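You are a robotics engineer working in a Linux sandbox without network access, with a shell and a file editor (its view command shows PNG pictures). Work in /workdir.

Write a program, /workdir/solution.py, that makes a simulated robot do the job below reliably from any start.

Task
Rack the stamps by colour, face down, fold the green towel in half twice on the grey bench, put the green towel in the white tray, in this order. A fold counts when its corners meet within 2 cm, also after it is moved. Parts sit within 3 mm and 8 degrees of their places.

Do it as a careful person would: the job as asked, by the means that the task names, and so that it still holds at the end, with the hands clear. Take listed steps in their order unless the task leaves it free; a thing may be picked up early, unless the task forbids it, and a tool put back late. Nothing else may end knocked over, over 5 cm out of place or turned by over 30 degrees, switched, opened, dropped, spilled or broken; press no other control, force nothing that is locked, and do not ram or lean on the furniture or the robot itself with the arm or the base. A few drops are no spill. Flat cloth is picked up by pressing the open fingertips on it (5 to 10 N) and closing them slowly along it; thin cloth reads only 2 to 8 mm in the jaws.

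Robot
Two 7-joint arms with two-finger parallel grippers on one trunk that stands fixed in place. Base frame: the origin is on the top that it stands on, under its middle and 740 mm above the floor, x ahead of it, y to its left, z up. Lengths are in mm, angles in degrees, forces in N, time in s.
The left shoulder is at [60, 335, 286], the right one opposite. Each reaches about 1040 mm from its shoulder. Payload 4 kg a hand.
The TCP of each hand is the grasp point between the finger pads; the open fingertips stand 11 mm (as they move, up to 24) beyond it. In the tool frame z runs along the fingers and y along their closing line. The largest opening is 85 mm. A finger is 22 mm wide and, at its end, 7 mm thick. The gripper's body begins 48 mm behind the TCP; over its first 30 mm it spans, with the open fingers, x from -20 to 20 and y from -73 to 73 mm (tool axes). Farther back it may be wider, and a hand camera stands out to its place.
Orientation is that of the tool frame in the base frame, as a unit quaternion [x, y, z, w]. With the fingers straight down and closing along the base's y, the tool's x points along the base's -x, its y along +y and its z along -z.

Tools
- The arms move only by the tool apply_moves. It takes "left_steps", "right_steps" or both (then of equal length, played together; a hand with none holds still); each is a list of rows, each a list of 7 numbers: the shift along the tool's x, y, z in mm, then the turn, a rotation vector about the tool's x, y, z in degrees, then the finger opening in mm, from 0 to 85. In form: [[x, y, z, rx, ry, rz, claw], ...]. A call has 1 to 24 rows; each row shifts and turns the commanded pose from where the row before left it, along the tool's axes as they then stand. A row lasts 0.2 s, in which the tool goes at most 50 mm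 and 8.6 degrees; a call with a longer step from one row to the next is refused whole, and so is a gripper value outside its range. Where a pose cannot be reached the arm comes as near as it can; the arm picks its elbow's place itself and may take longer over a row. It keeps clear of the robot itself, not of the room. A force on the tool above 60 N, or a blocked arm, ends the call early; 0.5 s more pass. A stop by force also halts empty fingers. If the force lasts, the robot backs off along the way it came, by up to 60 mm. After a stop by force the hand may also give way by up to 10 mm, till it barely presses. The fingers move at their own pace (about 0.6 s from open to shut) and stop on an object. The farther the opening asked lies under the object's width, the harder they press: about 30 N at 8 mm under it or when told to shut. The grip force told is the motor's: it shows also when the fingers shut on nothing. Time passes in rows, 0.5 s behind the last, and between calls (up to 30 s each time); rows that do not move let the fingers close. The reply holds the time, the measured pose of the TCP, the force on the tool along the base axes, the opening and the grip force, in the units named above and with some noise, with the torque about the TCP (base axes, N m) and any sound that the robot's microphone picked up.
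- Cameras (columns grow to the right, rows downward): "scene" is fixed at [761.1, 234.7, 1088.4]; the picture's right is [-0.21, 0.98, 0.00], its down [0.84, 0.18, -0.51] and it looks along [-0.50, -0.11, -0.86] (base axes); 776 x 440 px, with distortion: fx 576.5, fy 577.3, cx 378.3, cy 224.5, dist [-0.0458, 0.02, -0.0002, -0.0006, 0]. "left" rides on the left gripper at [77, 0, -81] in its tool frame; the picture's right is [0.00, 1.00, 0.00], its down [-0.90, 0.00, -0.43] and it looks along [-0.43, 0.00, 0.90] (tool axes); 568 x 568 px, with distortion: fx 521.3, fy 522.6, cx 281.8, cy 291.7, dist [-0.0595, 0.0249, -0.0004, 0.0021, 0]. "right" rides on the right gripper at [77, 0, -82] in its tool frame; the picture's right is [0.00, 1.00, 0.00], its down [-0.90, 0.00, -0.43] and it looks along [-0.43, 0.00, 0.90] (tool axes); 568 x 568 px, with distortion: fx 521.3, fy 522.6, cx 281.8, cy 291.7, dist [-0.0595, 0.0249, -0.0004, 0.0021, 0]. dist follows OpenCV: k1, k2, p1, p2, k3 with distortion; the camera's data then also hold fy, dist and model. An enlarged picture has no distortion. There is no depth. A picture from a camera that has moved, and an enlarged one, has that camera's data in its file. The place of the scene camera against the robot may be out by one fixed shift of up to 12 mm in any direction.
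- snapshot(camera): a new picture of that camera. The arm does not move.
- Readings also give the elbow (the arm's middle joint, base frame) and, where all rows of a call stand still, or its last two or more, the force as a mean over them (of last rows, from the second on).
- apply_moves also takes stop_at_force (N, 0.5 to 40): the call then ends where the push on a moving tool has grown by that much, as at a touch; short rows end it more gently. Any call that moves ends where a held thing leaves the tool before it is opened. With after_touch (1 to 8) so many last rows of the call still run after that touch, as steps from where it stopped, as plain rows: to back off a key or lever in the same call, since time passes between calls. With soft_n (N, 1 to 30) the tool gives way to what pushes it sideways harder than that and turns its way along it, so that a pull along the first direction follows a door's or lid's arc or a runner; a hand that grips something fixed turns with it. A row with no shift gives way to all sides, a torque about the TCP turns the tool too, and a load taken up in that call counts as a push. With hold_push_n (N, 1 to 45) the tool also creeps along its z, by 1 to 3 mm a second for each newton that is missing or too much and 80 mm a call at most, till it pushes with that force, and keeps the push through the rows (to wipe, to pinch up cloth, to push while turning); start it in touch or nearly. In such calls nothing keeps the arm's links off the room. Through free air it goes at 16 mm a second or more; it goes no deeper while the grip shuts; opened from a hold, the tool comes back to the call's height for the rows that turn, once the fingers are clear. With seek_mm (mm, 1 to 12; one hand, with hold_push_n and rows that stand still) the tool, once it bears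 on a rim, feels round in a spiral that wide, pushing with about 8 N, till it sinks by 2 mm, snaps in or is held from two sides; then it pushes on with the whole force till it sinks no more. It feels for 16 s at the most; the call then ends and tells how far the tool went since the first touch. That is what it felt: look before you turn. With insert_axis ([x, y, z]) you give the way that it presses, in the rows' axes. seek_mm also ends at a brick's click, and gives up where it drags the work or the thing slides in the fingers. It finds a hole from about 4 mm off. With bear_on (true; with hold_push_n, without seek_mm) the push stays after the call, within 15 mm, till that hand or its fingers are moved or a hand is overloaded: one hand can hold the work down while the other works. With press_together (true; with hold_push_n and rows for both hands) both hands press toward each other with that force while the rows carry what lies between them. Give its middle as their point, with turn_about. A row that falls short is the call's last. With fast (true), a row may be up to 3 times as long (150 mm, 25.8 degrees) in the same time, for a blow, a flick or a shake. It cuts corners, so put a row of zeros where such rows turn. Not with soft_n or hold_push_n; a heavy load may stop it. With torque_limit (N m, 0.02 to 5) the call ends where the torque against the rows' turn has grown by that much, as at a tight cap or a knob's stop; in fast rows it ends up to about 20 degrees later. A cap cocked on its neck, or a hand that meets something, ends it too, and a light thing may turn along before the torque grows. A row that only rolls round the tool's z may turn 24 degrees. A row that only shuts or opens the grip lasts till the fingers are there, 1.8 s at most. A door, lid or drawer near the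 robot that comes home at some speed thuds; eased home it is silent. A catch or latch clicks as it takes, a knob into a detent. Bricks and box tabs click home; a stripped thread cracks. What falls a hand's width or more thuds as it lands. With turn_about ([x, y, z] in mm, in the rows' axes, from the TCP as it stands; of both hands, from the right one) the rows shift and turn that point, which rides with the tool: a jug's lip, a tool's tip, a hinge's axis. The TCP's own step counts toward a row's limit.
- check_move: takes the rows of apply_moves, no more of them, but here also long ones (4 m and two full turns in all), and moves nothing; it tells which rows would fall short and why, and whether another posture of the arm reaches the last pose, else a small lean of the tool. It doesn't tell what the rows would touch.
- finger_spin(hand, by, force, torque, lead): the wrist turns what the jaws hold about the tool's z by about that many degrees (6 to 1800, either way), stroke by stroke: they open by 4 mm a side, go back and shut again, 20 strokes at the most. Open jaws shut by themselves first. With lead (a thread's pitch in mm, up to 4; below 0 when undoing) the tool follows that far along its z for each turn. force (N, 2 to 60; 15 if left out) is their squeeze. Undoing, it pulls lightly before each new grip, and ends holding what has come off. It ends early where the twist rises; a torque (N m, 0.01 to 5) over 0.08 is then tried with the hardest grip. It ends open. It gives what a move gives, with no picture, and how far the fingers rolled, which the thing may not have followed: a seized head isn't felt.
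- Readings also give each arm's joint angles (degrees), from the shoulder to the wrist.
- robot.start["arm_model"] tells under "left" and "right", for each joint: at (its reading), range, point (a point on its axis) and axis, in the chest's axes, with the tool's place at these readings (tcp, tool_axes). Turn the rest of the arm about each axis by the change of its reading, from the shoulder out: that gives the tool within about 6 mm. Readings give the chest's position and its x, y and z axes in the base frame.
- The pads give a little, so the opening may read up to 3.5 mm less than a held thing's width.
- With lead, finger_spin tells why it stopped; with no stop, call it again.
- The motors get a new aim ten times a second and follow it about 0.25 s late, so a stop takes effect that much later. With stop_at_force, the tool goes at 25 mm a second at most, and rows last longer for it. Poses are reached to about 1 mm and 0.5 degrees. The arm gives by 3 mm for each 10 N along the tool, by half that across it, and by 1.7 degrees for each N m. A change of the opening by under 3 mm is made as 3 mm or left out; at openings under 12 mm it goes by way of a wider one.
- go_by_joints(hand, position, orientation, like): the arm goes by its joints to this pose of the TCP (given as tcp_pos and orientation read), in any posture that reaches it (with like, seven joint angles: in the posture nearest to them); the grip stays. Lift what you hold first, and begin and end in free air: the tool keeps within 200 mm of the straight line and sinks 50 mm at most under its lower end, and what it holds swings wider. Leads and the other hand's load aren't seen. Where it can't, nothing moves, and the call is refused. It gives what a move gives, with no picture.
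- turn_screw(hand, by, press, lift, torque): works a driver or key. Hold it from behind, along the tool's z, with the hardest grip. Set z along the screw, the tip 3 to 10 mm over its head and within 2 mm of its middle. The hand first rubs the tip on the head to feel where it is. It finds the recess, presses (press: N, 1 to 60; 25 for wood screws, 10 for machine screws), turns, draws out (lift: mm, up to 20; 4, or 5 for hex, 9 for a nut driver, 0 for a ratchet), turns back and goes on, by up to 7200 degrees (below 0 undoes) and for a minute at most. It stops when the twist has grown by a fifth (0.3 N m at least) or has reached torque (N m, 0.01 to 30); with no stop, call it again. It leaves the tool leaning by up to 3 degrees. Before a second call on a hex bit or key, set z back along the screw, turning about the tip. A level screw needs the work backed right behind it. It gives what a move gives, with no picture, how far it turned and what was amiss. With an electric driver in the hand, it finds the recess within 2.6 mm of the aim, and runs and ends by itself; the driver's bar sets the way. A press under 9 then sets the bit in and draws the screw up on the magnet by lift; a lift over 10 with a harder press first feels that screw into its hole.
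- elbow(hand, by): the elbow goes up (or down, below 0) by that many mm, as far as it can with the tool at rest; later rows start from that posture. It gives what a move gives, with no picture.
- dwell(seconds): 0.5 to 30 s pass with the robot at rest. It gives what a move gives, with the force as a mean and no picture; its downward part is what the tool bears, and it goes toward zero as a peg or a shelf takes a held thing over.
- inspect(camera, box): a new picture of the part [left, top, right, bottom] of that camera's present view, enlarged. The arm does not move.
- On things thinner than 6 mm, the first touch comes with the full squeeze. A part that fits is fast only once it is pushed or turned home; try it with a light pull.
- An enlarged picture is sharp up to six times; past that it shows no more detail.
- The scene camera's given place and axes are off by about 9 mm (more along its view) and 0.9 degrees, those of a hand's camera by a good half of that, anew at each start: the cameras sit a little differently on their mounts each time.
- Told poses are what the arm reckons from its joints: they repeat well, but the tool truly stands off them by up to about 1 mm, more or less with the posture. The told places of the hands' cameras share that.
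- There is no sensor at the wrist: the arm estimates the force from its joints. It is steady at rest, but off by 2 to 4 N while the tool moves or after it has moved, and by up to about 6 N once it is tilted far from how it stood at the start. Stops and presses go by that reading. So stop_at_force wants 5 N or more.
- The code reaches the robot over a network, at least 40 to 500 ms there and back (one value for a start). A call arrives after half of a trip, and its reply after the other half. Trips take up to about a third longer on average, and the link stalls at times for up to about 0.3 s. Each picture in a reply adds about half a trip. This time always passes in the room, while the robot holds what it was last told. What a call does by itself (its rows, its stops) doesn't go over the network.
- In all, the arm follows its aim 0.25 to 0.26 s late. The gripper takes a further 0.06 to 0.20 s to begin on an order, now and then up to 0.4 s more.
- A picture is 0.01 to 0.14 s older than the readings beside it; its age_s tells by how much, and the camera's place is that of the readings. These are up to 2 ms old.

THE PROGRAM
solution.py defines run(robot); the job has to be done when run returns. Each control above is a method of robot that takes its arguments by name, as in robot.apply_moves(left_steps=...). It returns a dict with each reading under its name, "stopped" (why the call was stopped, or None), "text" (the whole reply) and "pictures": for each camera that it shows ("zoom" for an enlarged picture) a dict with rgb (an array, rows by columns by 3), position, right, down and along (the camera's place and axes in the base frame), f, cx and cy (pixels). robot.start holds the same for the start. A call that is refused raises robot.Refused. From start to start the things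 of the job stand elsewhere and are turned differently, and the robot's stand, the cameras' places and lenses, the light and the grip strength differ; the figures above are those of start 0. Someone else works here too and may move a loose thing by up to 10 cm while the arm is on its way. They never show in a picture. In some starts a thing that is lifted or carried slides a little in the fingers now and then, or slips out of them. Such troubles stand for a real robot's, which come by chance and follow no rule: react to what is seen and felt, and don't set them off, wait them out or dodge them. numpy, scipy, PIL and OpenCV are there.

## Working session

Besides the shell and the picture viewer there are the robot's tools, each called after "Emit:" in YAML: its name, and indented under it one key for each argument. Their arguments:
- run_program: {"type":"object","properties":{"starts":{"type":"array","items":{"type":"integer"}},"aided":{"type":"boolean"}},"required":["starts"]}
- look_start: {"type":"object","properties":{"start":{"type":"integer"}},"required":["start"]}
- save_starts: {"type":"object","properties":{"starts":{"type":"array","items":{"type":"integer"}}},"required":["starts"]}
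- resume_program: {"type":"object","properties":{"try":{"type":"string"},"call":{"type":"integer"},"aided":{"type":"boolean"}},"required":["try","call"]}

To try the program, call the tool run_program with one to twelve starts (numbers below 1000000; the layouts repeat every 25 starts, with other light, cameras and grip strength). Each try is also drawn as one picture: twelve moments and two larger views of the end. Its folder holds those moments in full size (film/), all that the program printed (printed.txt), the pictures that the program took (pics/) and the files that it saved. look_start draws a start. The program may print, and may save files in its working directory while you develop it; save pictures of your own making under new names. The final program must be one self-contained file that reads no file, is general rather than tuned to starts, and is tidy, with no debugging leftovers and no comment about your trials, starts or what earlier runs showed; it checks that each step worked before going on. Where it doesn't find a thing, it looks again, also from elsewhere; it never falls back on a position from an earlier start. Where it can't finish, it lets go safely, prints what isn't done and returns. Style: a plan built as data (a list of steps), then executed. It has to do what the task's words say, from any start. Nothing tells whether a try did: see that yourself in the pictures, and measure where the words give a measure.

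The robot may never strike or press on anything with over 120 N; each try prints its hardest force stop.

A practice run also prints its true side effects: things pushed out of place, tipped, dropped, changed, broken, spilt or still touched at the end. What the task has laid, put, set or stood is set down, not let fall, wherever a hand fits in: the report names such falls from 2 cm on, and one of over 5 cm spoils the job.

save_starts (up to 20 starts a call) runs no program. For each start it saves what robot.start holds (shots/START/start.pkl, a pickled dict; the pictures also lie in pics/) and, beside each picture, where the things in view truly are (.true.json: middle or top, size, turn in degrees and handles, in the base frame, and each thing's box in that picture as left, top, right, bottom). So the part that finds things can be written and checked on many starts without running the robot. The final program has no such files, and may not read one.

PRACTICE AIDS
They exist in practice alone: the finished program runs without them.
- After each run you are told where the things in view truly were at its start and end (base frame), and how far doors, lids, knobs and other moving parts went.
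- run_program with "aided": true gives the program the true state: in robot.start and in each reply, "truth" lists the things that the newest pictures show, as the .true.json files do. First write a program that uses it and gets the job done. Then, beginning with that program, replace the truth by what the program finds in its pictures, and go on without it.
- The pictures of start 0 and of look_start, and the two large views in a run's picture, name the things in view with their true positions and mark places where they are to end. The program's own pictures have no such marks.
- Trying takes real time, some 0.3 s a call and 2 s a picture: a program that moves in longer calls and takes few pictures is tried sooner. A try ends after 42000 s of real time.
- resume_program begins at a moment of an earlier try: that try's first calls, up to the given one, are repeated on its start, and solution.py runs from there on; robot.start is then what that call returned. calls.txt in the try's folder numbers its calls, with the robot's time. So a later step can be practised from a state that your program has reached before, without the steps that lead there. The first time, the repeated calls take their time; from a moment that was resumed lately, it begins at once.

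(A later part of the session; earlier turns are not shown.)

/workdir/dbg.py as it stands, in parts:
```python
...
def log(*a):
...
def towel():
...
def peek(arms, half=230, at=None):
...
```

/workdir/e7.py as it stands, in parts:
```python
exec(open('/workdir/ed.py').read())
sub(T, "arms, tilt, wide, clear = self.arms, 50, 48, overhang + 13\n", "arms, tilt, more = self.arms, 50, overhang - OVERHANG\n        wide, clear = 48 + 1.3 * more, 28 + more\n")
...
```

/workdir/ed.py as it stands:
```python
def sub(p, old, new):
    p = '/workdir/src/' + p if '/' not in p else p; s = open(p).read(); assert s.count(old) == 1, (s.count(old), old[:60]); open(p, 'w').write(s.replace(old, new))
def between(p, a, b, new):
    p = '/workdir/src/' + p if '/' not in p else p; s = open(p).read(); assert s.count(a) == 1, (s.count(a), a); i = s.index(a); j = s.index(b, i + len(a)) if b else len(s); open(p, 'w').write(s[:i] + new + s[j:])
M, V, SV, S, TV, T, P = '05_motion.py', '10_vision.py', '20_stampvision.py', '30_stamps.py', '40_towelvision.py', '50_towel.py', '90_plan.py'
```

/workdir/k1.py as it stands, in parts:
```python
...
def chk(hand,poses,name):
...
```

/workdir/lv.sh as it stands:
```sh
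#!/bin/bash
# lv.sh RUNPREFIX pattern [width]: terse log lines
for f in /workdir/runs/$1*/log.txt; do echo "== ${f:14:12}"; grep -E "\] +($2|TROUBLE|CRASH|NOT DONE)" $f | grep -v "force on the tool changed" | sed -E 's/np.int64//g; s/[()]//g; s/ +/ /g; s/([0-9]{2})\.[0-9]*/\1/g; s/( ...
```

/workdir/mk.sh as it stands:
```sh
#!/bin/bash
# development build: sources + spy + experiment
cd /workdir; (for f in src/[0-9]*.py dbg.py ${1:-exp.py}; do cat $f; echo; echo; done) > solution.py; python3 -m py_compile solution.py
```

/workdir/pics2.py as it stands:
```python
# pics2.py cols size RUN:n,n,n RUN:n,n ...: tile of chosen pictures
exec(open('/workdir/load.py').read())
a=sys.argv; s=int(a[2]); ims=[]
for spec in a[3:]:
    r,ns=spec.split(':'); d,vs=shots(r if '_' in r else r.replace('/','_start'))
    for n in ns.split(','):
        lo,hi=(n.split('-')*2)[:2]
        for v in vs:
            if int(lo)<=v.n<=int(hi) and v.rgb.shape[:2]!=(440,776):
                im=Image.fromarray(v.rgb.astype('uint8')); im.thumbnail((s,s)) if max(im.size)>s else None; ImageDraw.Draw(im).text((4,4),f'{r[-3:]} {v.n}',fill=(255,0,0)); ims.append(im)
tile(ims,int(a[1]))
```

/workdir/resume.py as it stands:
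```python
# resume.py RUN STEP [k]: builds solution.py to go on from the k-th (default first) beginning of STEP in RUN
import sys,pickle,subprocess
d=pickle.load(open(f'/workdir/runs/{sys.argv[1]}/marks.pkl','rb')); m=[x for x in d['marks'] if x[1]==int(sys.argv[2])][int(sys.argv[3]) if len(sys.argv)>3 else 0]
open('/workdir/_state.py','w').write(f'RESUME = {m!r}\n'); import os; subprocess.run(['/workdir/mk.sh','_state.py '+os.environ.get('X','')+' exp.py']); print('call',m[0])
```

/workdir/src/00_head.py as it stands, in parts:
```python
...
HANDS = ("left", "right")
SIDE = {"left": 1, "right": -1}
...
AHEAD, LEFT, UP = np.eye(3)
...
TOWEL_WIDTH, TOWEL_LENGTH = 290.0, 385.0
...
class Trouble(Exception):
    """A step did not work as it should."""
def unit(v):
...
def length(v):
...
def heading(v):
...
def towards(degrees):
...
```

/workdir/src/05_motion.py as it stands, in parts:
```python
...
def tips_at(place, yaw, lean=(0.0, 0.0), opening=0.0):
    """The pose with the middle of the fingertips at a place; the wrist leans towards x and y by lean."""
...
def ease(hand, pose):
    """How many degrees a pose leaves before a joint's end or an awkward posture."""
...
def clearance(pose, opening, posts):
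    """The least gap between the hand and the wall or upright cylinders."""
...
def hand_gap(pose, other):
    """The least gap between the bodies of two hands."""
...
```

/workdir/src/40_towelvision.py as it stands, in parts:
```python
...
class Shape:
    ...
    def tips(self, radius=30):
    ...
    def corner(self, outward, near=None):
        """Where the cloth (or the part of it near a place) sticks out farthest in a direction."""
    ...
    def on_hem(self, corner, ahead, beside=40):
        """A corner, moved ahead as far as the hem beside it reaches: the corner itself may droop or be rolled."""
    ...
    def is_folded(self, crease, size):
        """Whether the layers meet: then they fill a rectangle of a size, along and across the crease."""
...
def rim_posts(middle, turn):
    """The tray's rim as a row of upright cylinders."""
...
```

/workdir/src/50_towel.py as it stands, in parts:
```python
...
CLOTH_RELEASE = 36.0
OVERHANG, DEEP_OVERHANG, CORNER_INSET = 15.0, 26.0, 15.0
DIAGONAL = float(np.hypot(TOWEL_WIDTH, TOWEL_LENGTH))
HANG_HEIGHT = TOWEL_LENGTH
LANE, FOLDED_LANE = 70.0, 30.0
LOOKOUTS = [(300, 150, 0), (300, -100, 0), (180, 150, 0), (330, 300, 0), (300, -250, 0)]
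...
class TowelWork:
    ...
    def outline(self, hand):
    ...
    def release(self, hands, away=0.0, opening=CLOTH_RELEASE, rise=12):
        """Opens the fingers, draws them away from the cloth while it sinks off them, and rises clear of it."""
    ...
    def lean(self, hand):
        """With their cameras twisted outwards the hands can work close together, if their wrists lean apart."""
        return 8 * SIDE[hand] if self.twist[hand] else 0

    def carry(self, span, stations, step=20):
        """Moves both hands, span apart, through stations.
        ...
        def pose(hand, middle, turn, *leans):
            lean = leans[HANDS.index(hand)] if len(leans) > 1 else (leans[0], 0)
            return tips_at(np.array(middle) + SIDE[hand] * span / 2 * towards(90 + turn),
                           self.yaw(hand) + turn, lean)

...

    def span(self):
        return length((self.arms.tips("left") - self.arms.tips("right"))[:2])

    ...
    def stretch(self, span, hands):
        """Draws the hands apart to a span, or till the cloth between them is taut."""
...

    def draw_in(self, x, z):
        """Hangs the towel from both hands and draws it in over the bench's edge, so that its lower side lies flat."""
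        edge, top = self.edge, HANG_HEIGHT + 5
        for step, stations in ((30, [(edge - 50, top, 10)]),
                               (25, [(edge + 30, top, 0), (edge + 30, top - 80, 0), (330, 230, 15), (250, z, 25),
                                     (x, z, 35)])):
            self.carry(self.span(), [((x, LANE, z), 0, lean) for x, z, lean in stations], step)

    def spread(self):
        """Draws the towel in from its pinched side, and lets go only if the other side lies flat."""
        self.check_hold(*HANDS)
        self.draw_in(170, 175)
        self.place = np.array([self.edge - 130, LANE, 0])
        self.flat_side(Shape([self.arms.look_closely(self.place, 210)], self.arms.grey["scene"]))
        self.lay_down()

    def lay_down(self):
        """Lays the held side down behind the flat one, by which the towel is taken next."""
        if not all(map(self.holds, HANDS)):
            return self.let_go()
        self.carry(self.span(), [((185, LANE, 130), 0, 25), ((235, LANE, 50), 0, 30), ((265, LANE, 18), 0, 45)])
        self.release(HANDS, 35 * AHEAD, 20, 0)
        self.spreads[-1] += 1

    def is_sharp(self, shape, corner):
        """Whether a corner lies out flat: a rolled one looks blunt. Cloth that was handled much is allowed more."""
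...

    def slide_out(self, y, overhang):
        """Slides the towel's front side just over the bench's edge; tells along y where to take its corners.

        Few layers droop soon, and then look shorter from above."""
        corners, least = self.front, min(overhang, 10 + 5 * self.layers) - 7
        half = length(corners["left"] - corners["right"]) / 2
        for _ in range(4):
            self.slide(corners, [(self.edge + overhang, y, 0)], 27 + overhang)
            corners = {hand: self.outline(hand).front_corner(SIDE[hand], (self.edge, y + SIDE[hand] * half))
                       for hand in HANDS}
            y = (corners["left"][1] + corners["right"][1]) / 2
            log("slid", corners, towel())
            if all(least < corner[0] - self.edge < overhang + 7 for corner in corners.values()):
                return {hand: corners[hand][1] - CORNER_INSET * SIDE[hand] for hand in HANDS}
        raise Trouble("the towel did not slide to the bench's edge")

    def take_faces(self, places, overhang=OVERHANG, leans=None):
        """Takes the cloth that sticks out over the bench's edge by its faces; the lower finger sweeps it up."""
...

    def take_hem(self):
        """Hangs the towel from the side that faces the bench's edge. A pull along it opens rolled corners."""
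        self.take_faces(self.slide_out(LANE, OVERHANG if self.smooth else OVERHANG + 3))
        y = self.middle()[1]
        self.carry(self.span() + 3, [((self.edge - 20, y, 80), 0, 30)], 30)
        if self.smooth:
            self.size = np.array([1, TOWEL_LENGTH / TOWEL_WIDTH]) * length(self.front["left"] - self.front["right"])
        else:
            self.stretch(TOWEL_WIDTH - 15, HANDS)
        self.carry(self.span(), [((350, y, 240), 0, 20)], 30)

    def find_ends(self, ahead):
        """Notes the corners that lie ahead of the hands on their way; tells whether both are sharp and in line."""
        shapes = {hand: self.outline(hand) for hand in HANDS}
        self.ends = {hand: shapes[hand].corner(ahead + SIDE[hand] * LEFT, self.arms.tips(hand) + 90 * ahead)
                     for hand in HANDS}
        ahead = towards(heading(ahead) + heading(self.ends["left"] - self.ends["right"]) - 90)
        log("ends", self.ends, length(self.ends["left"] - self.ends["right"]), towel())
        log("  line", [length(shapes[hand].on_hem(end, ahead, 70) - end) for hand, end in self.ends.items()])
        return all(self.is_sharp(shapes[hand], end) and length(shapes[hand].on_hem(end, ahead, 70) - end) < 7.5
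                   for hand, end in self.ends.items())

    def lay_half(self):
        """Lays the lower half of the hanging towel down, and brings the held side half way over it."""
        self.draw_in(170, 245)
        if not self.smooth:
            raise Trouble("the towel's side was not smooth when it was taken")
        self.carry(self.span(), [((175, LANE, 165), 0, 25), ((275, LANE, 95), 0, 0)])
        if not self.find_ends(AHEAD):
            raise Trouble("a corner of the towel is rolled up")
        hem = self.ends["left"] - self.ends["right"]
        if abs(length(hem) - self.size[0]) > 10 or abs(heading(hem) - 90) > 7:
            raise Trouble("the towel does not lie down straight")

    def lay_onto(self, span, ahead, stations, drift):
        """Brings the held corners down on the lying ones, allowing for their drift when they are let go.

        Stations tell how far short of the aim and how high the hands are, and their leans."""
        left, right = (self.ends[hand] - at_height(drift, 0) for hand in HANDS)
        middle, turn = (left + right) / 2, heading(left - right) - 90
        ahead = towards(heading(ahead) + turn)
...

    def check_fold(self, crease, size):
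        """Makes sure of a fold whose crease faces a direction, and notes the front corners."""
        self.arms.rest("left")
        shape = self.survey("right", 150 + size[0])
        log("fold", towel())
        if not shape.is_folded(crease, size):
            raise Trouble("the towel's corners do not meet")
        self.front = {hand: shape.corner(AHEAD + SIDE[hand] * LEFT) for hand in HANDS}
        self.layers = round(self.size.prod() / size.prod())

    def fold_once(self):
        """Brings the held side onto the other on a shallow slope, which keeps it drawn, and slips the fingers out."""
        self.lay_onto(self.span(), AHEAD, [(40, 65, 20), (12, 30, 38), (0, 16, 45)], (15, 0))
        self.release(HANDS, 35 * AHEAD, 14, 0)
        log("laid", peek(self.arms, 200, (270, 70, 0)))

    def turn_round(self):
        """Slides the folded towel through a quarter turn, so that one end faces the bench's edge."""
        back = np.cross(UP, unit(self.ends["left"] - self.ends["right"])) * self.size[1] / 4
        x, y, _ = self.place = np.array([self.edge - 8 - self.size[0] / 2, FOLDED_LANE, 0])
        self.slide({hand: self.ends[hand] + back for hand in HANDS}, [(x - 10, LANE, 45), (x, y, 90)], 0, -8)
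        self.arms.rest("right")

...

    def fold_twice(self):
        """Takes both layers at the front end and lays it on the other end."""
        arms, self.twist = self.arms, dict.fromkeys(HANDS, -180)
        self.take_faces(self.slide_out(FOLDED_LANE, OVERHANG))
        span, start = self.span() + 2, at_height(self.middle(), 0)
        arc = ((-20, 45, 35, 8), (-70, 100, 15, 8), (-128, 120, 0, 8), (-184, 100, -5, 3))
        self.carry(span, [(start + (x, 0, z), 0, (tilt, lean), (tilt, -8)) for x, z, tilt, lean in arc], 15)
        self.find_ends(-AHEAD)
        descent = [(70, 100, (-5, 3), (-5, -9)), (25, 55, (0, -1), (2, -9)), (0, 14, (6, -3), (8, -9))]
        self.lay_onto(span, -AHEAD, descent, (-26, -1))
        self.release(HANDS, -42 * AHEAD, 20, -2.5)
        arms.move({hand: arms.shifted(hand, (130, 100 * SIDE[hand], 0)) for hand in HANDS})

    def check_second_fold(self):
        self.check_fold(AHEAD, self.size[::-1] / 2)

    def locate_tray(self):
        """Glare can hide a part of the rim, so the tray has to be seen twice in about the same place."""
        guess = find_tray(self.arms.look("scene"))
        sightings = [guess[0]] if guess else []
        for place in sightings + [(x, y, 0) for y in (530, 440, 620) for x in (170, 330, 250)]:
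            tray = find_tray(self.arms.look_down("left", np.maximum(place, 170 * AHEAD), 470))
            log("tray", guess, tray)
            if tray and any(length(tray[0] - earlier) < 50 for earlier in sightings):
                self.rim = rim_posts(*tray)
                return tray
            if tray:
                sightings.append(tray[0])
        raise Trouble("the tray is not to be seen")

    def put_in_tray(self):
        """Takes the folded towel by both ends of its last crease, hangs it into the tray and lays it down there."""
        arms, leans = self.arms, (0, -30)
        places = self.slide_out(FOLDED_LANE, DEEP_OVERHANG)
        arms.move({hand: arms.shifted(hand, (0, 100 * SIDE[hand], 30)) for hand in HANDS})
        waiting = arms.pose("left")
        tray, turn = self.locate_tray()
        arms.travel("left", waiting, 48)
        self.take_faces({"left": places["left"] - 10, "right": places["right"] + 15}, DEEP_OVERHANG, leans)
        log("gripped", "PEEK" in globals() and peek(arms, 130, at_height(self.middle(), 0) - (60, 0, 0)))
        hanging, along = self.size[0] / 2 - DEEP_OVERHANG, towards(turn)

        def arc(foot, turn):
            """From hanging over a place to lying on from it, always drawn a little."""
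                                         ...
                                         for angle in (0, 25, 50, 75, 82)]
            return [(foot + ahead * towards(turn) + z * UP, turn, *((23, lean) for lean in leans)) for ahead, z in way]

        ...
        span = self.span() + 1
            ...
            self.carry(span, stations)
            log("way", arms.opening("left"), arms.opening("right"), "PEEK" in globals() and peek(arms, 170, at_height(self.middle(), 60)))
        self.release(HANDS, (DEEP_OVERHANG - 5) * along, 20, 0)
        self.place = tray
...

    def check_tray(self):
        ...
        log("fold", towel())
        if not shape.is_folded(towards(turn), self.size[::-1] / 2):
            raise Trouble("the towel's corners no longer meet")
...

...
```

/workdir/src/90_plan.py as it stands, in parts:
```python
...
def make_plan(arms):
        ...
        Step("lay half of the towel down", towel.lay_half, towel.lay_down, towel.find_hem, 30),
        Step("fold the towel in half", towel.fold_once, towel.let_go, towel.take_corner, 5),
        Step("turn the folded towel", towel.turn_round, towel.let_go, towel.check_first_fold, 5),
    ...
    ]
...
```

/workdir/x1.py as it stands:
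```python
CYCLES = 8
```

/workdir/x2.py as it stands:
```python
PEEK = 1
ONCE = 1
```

```bash
cd /workdir && cat > k3.py <<'EOF'
__name__='x'
exec(open('/workdir/k1.py').read())
k=290/385
for hand in HANDS:
    side=SIDE[hand]
    P=lambda x,z,l,h=hand:tips_at((edge+k*x,30+SIDE[h]*83,k*z),90*SIDE[h]-180,(l,8*SIDE[h]))
    S=[(-20,80,30),(-100,240,20),(-50,390,10),(30,390,0),(30,310,0),(-120,230,15),(-200,245,25),(-280,245,35),(-275,165,25),(-175,95,0),(-150,86,20),(-110,40,38),(-95,20,45)]
    chk(hand,[P(*s) for s in S],'lay2')
print([round(hand_gap(P(*s,'left'),P(*s,'right'))) for s in S])
# tray
for tx,ty,turn in ((250,510,0),(220,480,-15),(280,540,15),(280,540,-15),(220,540,15)):
  tray=np.array([tx,ty,0.]); al=towards(turn); posts=rim_posts(tray,turn)
  for tl,tr,ll in ((23,23,0),(35,23,0),(40,30,0),(45,30,0)):
    o=[]
    for hand,t,lean in (('left',tl,ll),('right',tr,-30)):
        ps=[tips_at(tray+a*al+SIDE[hand]*72*towards(turn+90)+20*UP,90*SIDE[hand]-180+turn,(t,lean),20) for a in (35,65)]
        o.append((round(min(ease(hand,p) for p in ps)),[round(clearance(p,20,posts)) for p in ps])); 
        if hand=='left': L=ps
    print(tx,ty,turn,tl,tr,o,round(hand_gap(L[0],ps[0])))
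EOF
python3 k3.py; for r in 067 064; do grep -h "\] tray" runs/$r*/log.txt | sed -E 's/.*\) \(\(/(/' | cut -c1-60 | awk 'NR%4==1'; done
```

```text
lay2 left e28 c319 t0 | e19 c319 t0 | e19 c362 t0 | e19 c394 t0 | e21 c296 t0 | e23 c252 t0 | e23 c197 t0 | e24 c193 t0 | e14 c193 t0 | e14 c222 t0 | e34 c268 t0 | e32 c317 t-0
lay2 right e31 c264 t0 | e22 c264 t0 | e22 c264 t0 | e23 c264 t0 | e25 c264 t0 | e26 c237 t0 | e26 c179 t0 | e27 c172 t0 | e20 c172 t0 | e20 c203 t0 | e37 c252 t0 | e30 c264 t0
[53, 53, 53, 53, 53, 53, 53, 53, 53, 53, 53, 53, 53]
250 510 0 23 23 [(34, [26, 19]), (13, [4, 5])] 65
250 510 0 35 23 [(44, [15, 8]), (13, [4, 5])] 68
250 510 0 40 30 [(41, [7, 3]), (2, [0, 2])] 67
250 510 0 45 30 [(35, [-1, -3]), (2, [0, 2])] 70
220 480 -15 23 23 [(28, [22, 19]), (23, [5, 6])] 63
220 480 -15 35 23 [(38, [16, 8]), (23, [5, 6])] 68
220 480 -15 40 30 [(42, [8, 3]), (23, [4, 3])] 67
220 480 -15 45 30 [(39, [1, -3]), (23, [4, 3])] 70
280 540 15 23 23 [(40, [27, 19]), (-20, [5, 5])] 65
280 540 15 35 23 [(43, [16, 8]), (-20, [5, 5])] 67
280 540 15 40 30 [(37, [8, 4]), (-20, [0, 0])] 68
280 540 15 45 30 [(31, [0, -3]), (-20, [0, 0])] 71
280 540 -15 23 23 [(45, [22, 19]), (1, [5, 6])] 63
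280 540 -15 35 23 [(40, [16, 8]), (1, [5, 6])] 68
280 540 -15 40 30 [(34, [8, 3]), (-20, [4, 3])] 67
280 540 -15 45 30 [(28, [1, -3]), (-20, [4, 3])] 70
220 540 15 23 23 [(31, [27, 19]), (-20, [5, 5])] 65
220 540 15 35 23 [(40, [16, 8]), (-20, [5, 5])] 67
220 540 15 40 30 [(44, [8, 4]), (-20, [0, 0])] 68
220 540 15 45 30 [(40, [0, -3]), (-20, [0, 0])] 71
([250., 510.,   0.]), 0)
([250., 512.,   0.]), 0)
([252., 510.,   0.]), 0)
([254., 510.,   0.]), 0)
([248., 510.,   0.]), 0)
([250., 512.,   0.]), 0)
([252., 512.,   0.]), 0)
([248., 510.,   0.]), 0)
([252., 510.,   0.]), 0)
([250., 510.,   0.]), 0)
([252., 510.,   0.]), 0)
([250., 510.,   0.]), 0)
([248., 510.,   0.]), 0)
([250., 510.,   0.]), 0)
([250., 512.,   0.]), 0)
([248., 510.,   0.]), 0)
```

```bash
cd /workdir && cat > e8.py <<'EOF'
exec(open('/workdir/ed.py').read())
sub(T,'OVERHANG, DEEP_OVERHANG, CORNER_INSET = 15.0, 26.0, 15.0','OVERHANG, DEEP_OVERHANG, CORNER_INSET = 15.0, 20.0, 15.0')
sub(T,'''        return 8 * SIDE[hand] if self.twist[hand] else 0
''','''        return 8 * SIDE[hand] if self.twist[hand] == -180 else 0
''')
sub(T,'''else (leans[0], 0)''','''else (leans[0], self.lean(hand))''')
sub(T,'''    def span(self):
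''','''    def lane(self):
        return LANE if self.layers == 1 else FOLDED_LANE

    def sweep(self, stations, step=20, more=0):
        """Carries the towel along its lane. Stations tell how far beyond the bench's edge, how high, and the lean.

        They shrink for the folded towel, which hangs shorter."""
        scale = 1 if self.layers == 1 else TOWEL_WIDTH / TOWEL_LENGTH
        self.carry(self.span() + more,
                   [((self.edge + scale * out, self.lane(), scale * z), 0, lean) for out, z, lean in stations], step)

    def span(self):
''')
between(T,'    def draw_in(self, x, z):','    def spread(self):','''    def draw_in(self, z):
        """Hangs the towel from both hands and draws it in over the bench's edge, so that its lower side lies flat."""
        top = TOWEL_LENGTH + 5
        self.sweep([(-50, top, 10)], 30)
        self.sweep([(30, top, 0), (30, top - 80, 0), (-120, 230, 15), (-200, z, 25), (-280, z, 35)], 25)

''')
sub(T,'HANG_HEIGHT = TOWEL_LENGTH\n','')
sub(T,'self.draw_in(170, 175)','self.draw_in(175)')
sub(T,'''        self.carry(self.span(), [((185, LANE, 130), 0, 25), ((235, LANE, 50), 0, 30), ((265, LANE, 18), 0, 45)])
''','''        self.sweep([(-265, 130, 25), (-215, 50, 30), (-185, 18, 45)])
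''')
sub(T,'def slide_out(self, y, overhang):','def slide_out(self, overhang):')
sub(T,'''        corners, least = self.front, min(overhang, 10 + 5 * self.layers) - 7
''','''        corners, y, least = self.front, self.lane(), min(overhang, 10 + 5 * self.layers) - 7
''')
between(T,'    def take_hem(self):','    def check_fold(self','''    def take_hem(self):
        """Hangs the towel from the side that faces the bench's edge. A pull along it opens rolled corners."""
        self.take_faces(self.slide_out(OVERHANG if self.smooth else OVERHANG + 3))
        self.smooth &= max(map(self.arms.opening, HANDS)) < 3
        self.sweep([(-20, 80, 30)], 30, 3)
        if self.smooth:
            self.size = np.array([1, TOWEL_LENGTH / TOWEL_WIDTH]) * length(self.front["left"] - self.front["right"])
        else:
            self.stretch(TOWEL_WIDTH - 15, HANDS)
        self.sweep([(-100, 240, 20)], 30)

    def find_ends(self):
        """Brings the held side half way over the lying one and notes its corners; tells whether they lie out flat."""
        self.sweep([(-275, 165, 25), (-175, 95, 0)])
        shapes = {hand: self.outline(hand) for hand in HANDS}
        self.ends = {hand: shapes[hand].corner(AHEAD + SIDE[hand] * LEFT, self.arms.tips(hand) + 80 * AHEAD)
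                     for hand in HANDS}
        ahead = np.cross(unit(self.ends["left"] - self.ends["right"]), UP)
        log("ends", self.ends, length(self.ends["left"] - self.ends["right"]), towel())
        log("  line", [length(shapes[hand].on_hem(end, ahead, 70) - end) for hand, end in self.ends.items()])
        return all(self.is_sharp(shapes[hand], end) and length(shapes[hand].on_hem(end, ahead, 70) - end) < 7.5
                   for hand, end in self.ends.items())

    def lay_half(self):
        """Lays the lower half of the hanging towel down, and makes sure that it lies straight."""
        self.draw_in(245)
        if not self.smooth:
            raise Trouble("the towel's side was not smooth when it was taken")
        if not self.find_ends():
            raise Trouble("a corner of the towel is rolled up")
        hem = self.ends["left"] - self.ends["right"]
        if abs(length(hem) - self.size[0]) > 10 or abs(heading(hem) - 90) > 7:
            raise Trouble("the towel does not lie down straight")

    def lay_over(self):
        """Brings the held side onto the other on a shallow slope, which keeps it drawn, and slips the fingers out."""
        left, right = (self.ends[hand] for hand in HANDS)
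        middle, ahead, turn = (left + right) / 2, np.cross(unit(left - right), UP), heading(left - right) - 90
        slope = ((40, 65, 20), (12, 30, 38), (0, 16, 45))
        self.carry(self.span(), [(middle - (OVERHANG + short) * ahead + z * UP, turn, lean)
                                 for short, z, lean in slope], 15)
        self.place = middle - 75 * ahead
        self.release(HANDS, 35 * AHEAD, 14, 0)
        log("laid", peek(self.arms, 200, (270, 70, 0)))

''')
between(T,'    def fold_once(self):','    def turn_round(self):','')
between(T,'    def fold_twice(self):','    def locate_tray(self):','''    def fold_twice(self):
        """Hangs the folded towel from its front end and folds it as before, so that its open side faces the edge."""
        self.twist = dict.fromkeys(HANDS, -180)
        self.take_faces(self.slide_out(OVERHANG))
        self.sweep([(-20, 80, 30), (-100, 240, 20)], 30, 2)
        self.draw_in(245)
        log("drawn", "PEEK" in globals() and peek(self.arms, 200, (330, 30, 60)))
        self.find_ends()
        self.lay_over()

    def check_second_fold(self):
        self.check_fold(-AHEAD, self.size[::-1] / 2)

''')
sub(T,'''"""Takes the folded towel by both ends of its last crease, hangs it into the tray and lays it down there."""
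        arms, leans = self.arms, (0, -30)
        places = self.slide_out(FOLDED_LANE, DEEP_OVERHANG)''','''"""Takes the folded towel by its open side, with all corners in one hand, and hangs it down into the tray."""
        arms, leans = self.arms, (0, -30)
        places = self.slide_out(DEEP_OVERHANG)''')
sub(T,'''{"left": places["left"] - 10, "right": places["right"] + 15}''','''{"left": places["left"], "right": places["right"] + 15}''')
sub(T,'''turn, *((23, lean) for lean in leans)) for ahead, z in way]''','''turn, *zip((35, 23), leans)) for ahead, z in way]''')
sub(T,'(DEEP_OVERHANG - 5) * along, 20, 0)','(DEEP_OVERHANG + 10) * along, 20, 0)')
sub(T,'shape.is_folded(towards(turn), self.size','shape.is_folded(-towards(turn), self.size')
sub(P,'towel.fold_once','towel.lay_over')
EOF
python3 e8.py && X="x2.py" python3 resume.py 067_start316 15; grep -n "STEP 15" runs/067_start3{16,22}/log.txt
```

```text
call 440
runs/067_start316/log.txt:151:[440 693.4s 1906] STEP 15 fold the towel in half again
runs/067_start322/log.txt:147:[400 613.8s 1453] STEP 15 fold the towel in half again
```

Emit:
resume_program:
  try: "067_start316"
  call: 440
  aided: true

```text
start 316: the program ran to its end; ended at 858 s after 94 calls; force stops 0; side effects: none; picture: runs/068_start316/film.png
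truly, at the start (base frame, mm): red clay stamp middle [316.0, -28.0, 25.0], turned -74.0 degrees; orange clay stamp middle [303.0, -355.0, 25.0], turned -172.0 degrees; yellow clay stamp middle [405.0, -93.0, 25.0], turned 117.0 degrees; green clay stamp middle [223.0, -42.0, 25.0], turned -82.0 degrees; blue clay stamp middle [276.0, -136.0, 25.0], turned -15.0 degrees; purple clay stamp middle [378.0, -177.0, 25.0], turned 110.0 degrees; pink clay stamp middle [344.0, -308.0, 25.0], turned -135.0 degrees; white clay stamp middle [191.0, -300.0, 25.0], turned 89.0 degrees; black clay stamp middle [317.0, -101.0, 25.0], turned -80.0 degrees; green towel middle [175.0, 174.0, 21.0], its own corners [[259.0, 277.0, 1.0], [177.0, 217.0, 1.0], [30.0, 185.0, 12.0], [186.0, 86.0, 1.0]], 25% lying open; towel tray top [250.0, 510.0, 4.0], turned 90.0 degrees; white tray middle [250.0, 510.0, 15.0], turned 90.0 degrees
truly, at the end (base frame, mm): red clay stamp middle [96.0, -215.0, 33.0], turned 0.0 degrees; orange clay stamp middle [96.0, -170.0, 33.0], turned -172.0 degrees; yellow clay stamp middle [96.0, -125.0, 33.0], turned 117.0 degrees; green clay stamp middle [140.0, -214.0, 33.0], turned 38.0 degrees; blue clay stamp middle [141.0, -169.0, 33.0], turned 0.0 degrees; purple clay stamp middle [140.0, -126.0, 33.0], turned 110.0 degrees; pink clay stamp middle [184.0, -214.0, 33.0], turned 150.0 degrees; white clay stamp middle [184.0, -169.0, 33.0], turned 89.0 degrees; black clay stamp middle [185.0, -126.0, 33.0], turned -96.0 degrees; green towel middle [267.0, 505.0, 8.0], its own corners [[337.0, 601.0, 11.0], [340.0, 593.0, 12.0], [333.0, 602.0, 5.0], [335.0, 602.0, 15.0]], 27% lying open; grey bench top [100.0, 150.0, 0.0], turned 90.0 degrees; towel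 tray top [250.0, 510.0, 4.0], turned 90.0 degrees
```

```bash
cd /workdir && ./lv.sh 068 'ends|fold|laid|face|slid|sharp|line|drawn|gripped|way|\[ease|\[stop' 190; python3 pics2.py 4 400 068/316:440-540
```

```text
== 068_start316
452 slid {[464,125],[463,-65]} T[[464,125,1],[169,126,1],[167,124,2],[464,129,5]]
455 face [[-0.7,-0.7,3.4],2.3,[-0.7,-3.,2.5],2.3]
460 drawn T[[247,126,196],[371,134,13],[367,143,1],[249,127,200]]
465 ends {[366,143],[388,-49]} 194 T[[318,126,86],[371,134,13],[367,143,1],[317,128,89]]
465 line [6.2,5.0]
465 sharp 103
465 sharp 101
470 laid T[[370,143,7],[373,136,8],[367,143,1],[370,144,11]]
474 fold T[[370,143,7],[373,136,8],[367,143,1],[370,144,11]]
474 fold is 6.9 [1.8 3.6] 107
484 slid {[469,126],[468,-66]} T[[467,129,5],[470,121,5],[464,129,1],[467,130,8]]
497 face [[-1.1,-1.6,3. ],6.9,[0.3,-1.3,7.6],5.9]
498 gripped T[[467,128,18],[468,121,18],[462,128,12],[467,129,21]]
503 way 4.3 4.3 T[[318,128,199],[320,121,200],[315,129,192],[318,129,201]]
509 way 4.3 4.3 T[[167,602,204],[169,595,205],[164,602,198],[167,603,207]]
511 way 4.3 4.3 T[[280,600,103],[282,593,104],[277,600,96],[280,601,105]]
513 way 4.3 4.3 T[[319,601,40],[321,594,42],[316,601,34],[319,602,43]]
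515 [ease] right 4 5 [344 424 151] [57 73 0. 20 -35 75 -148]
531 fold T[[337,601,11],[340,593,12],[333,602,5],[335,602,15]]
531 fold is 2.1 [-2.3 0.6] 103
```

View /workdir/view/a.png

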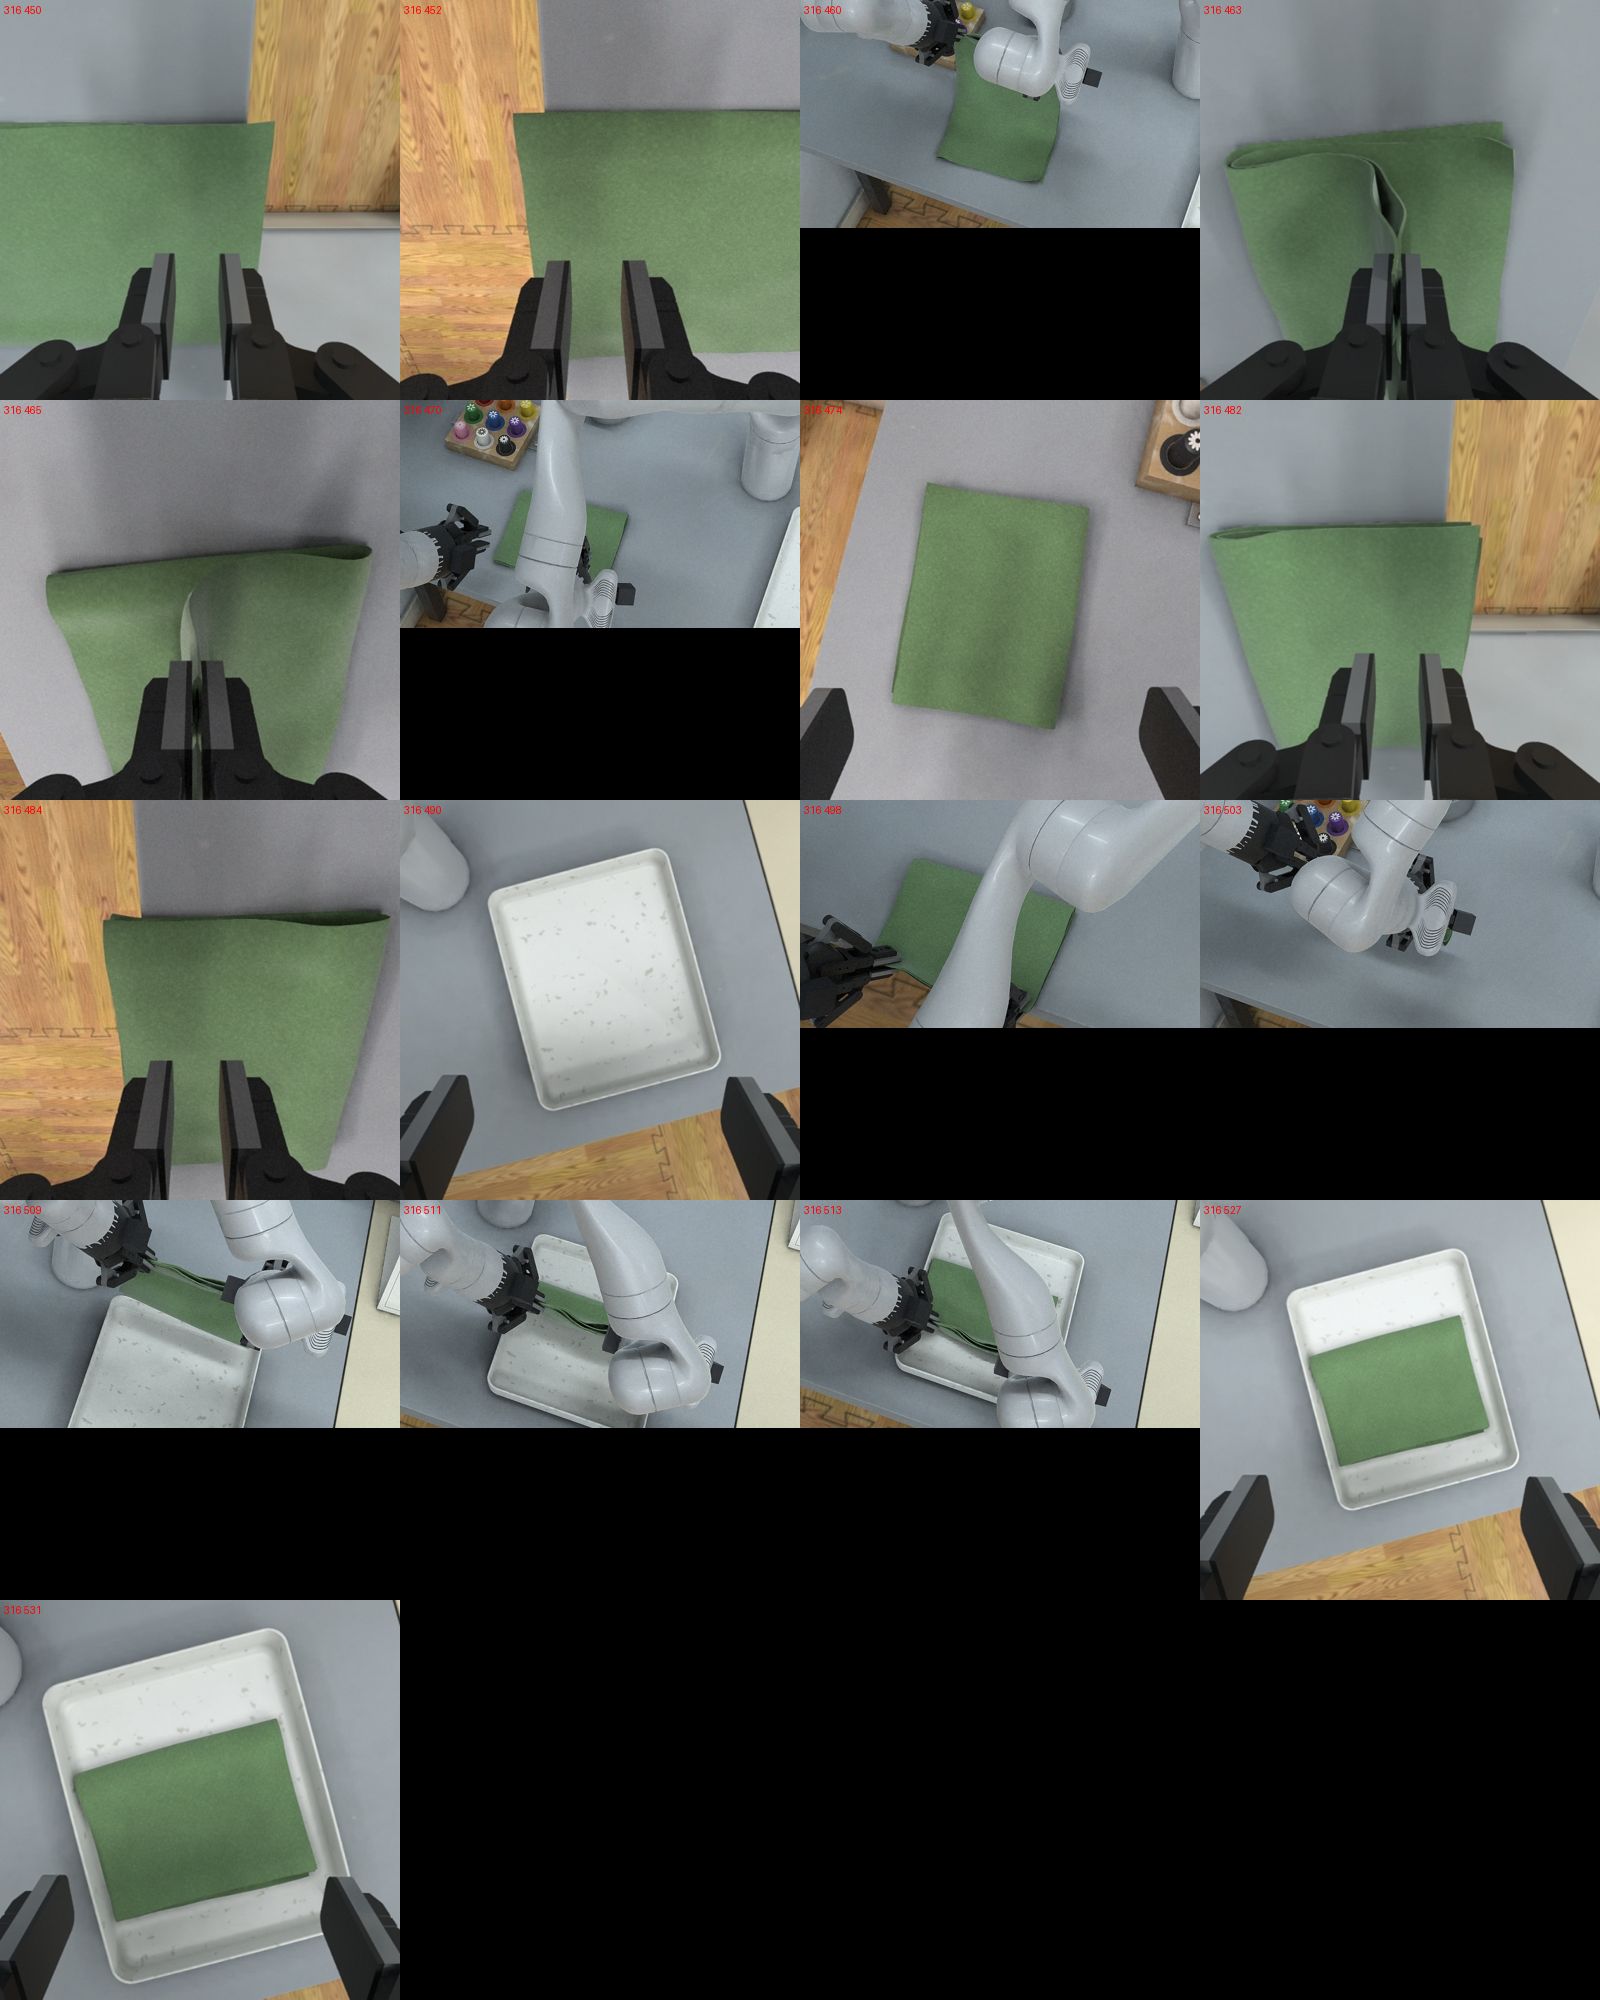

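```bash
cd /workdir && echo "CYCLES = 12" > x1.py && ./mk.sh "x1.py exp.py"
```

```text
(no output)
```

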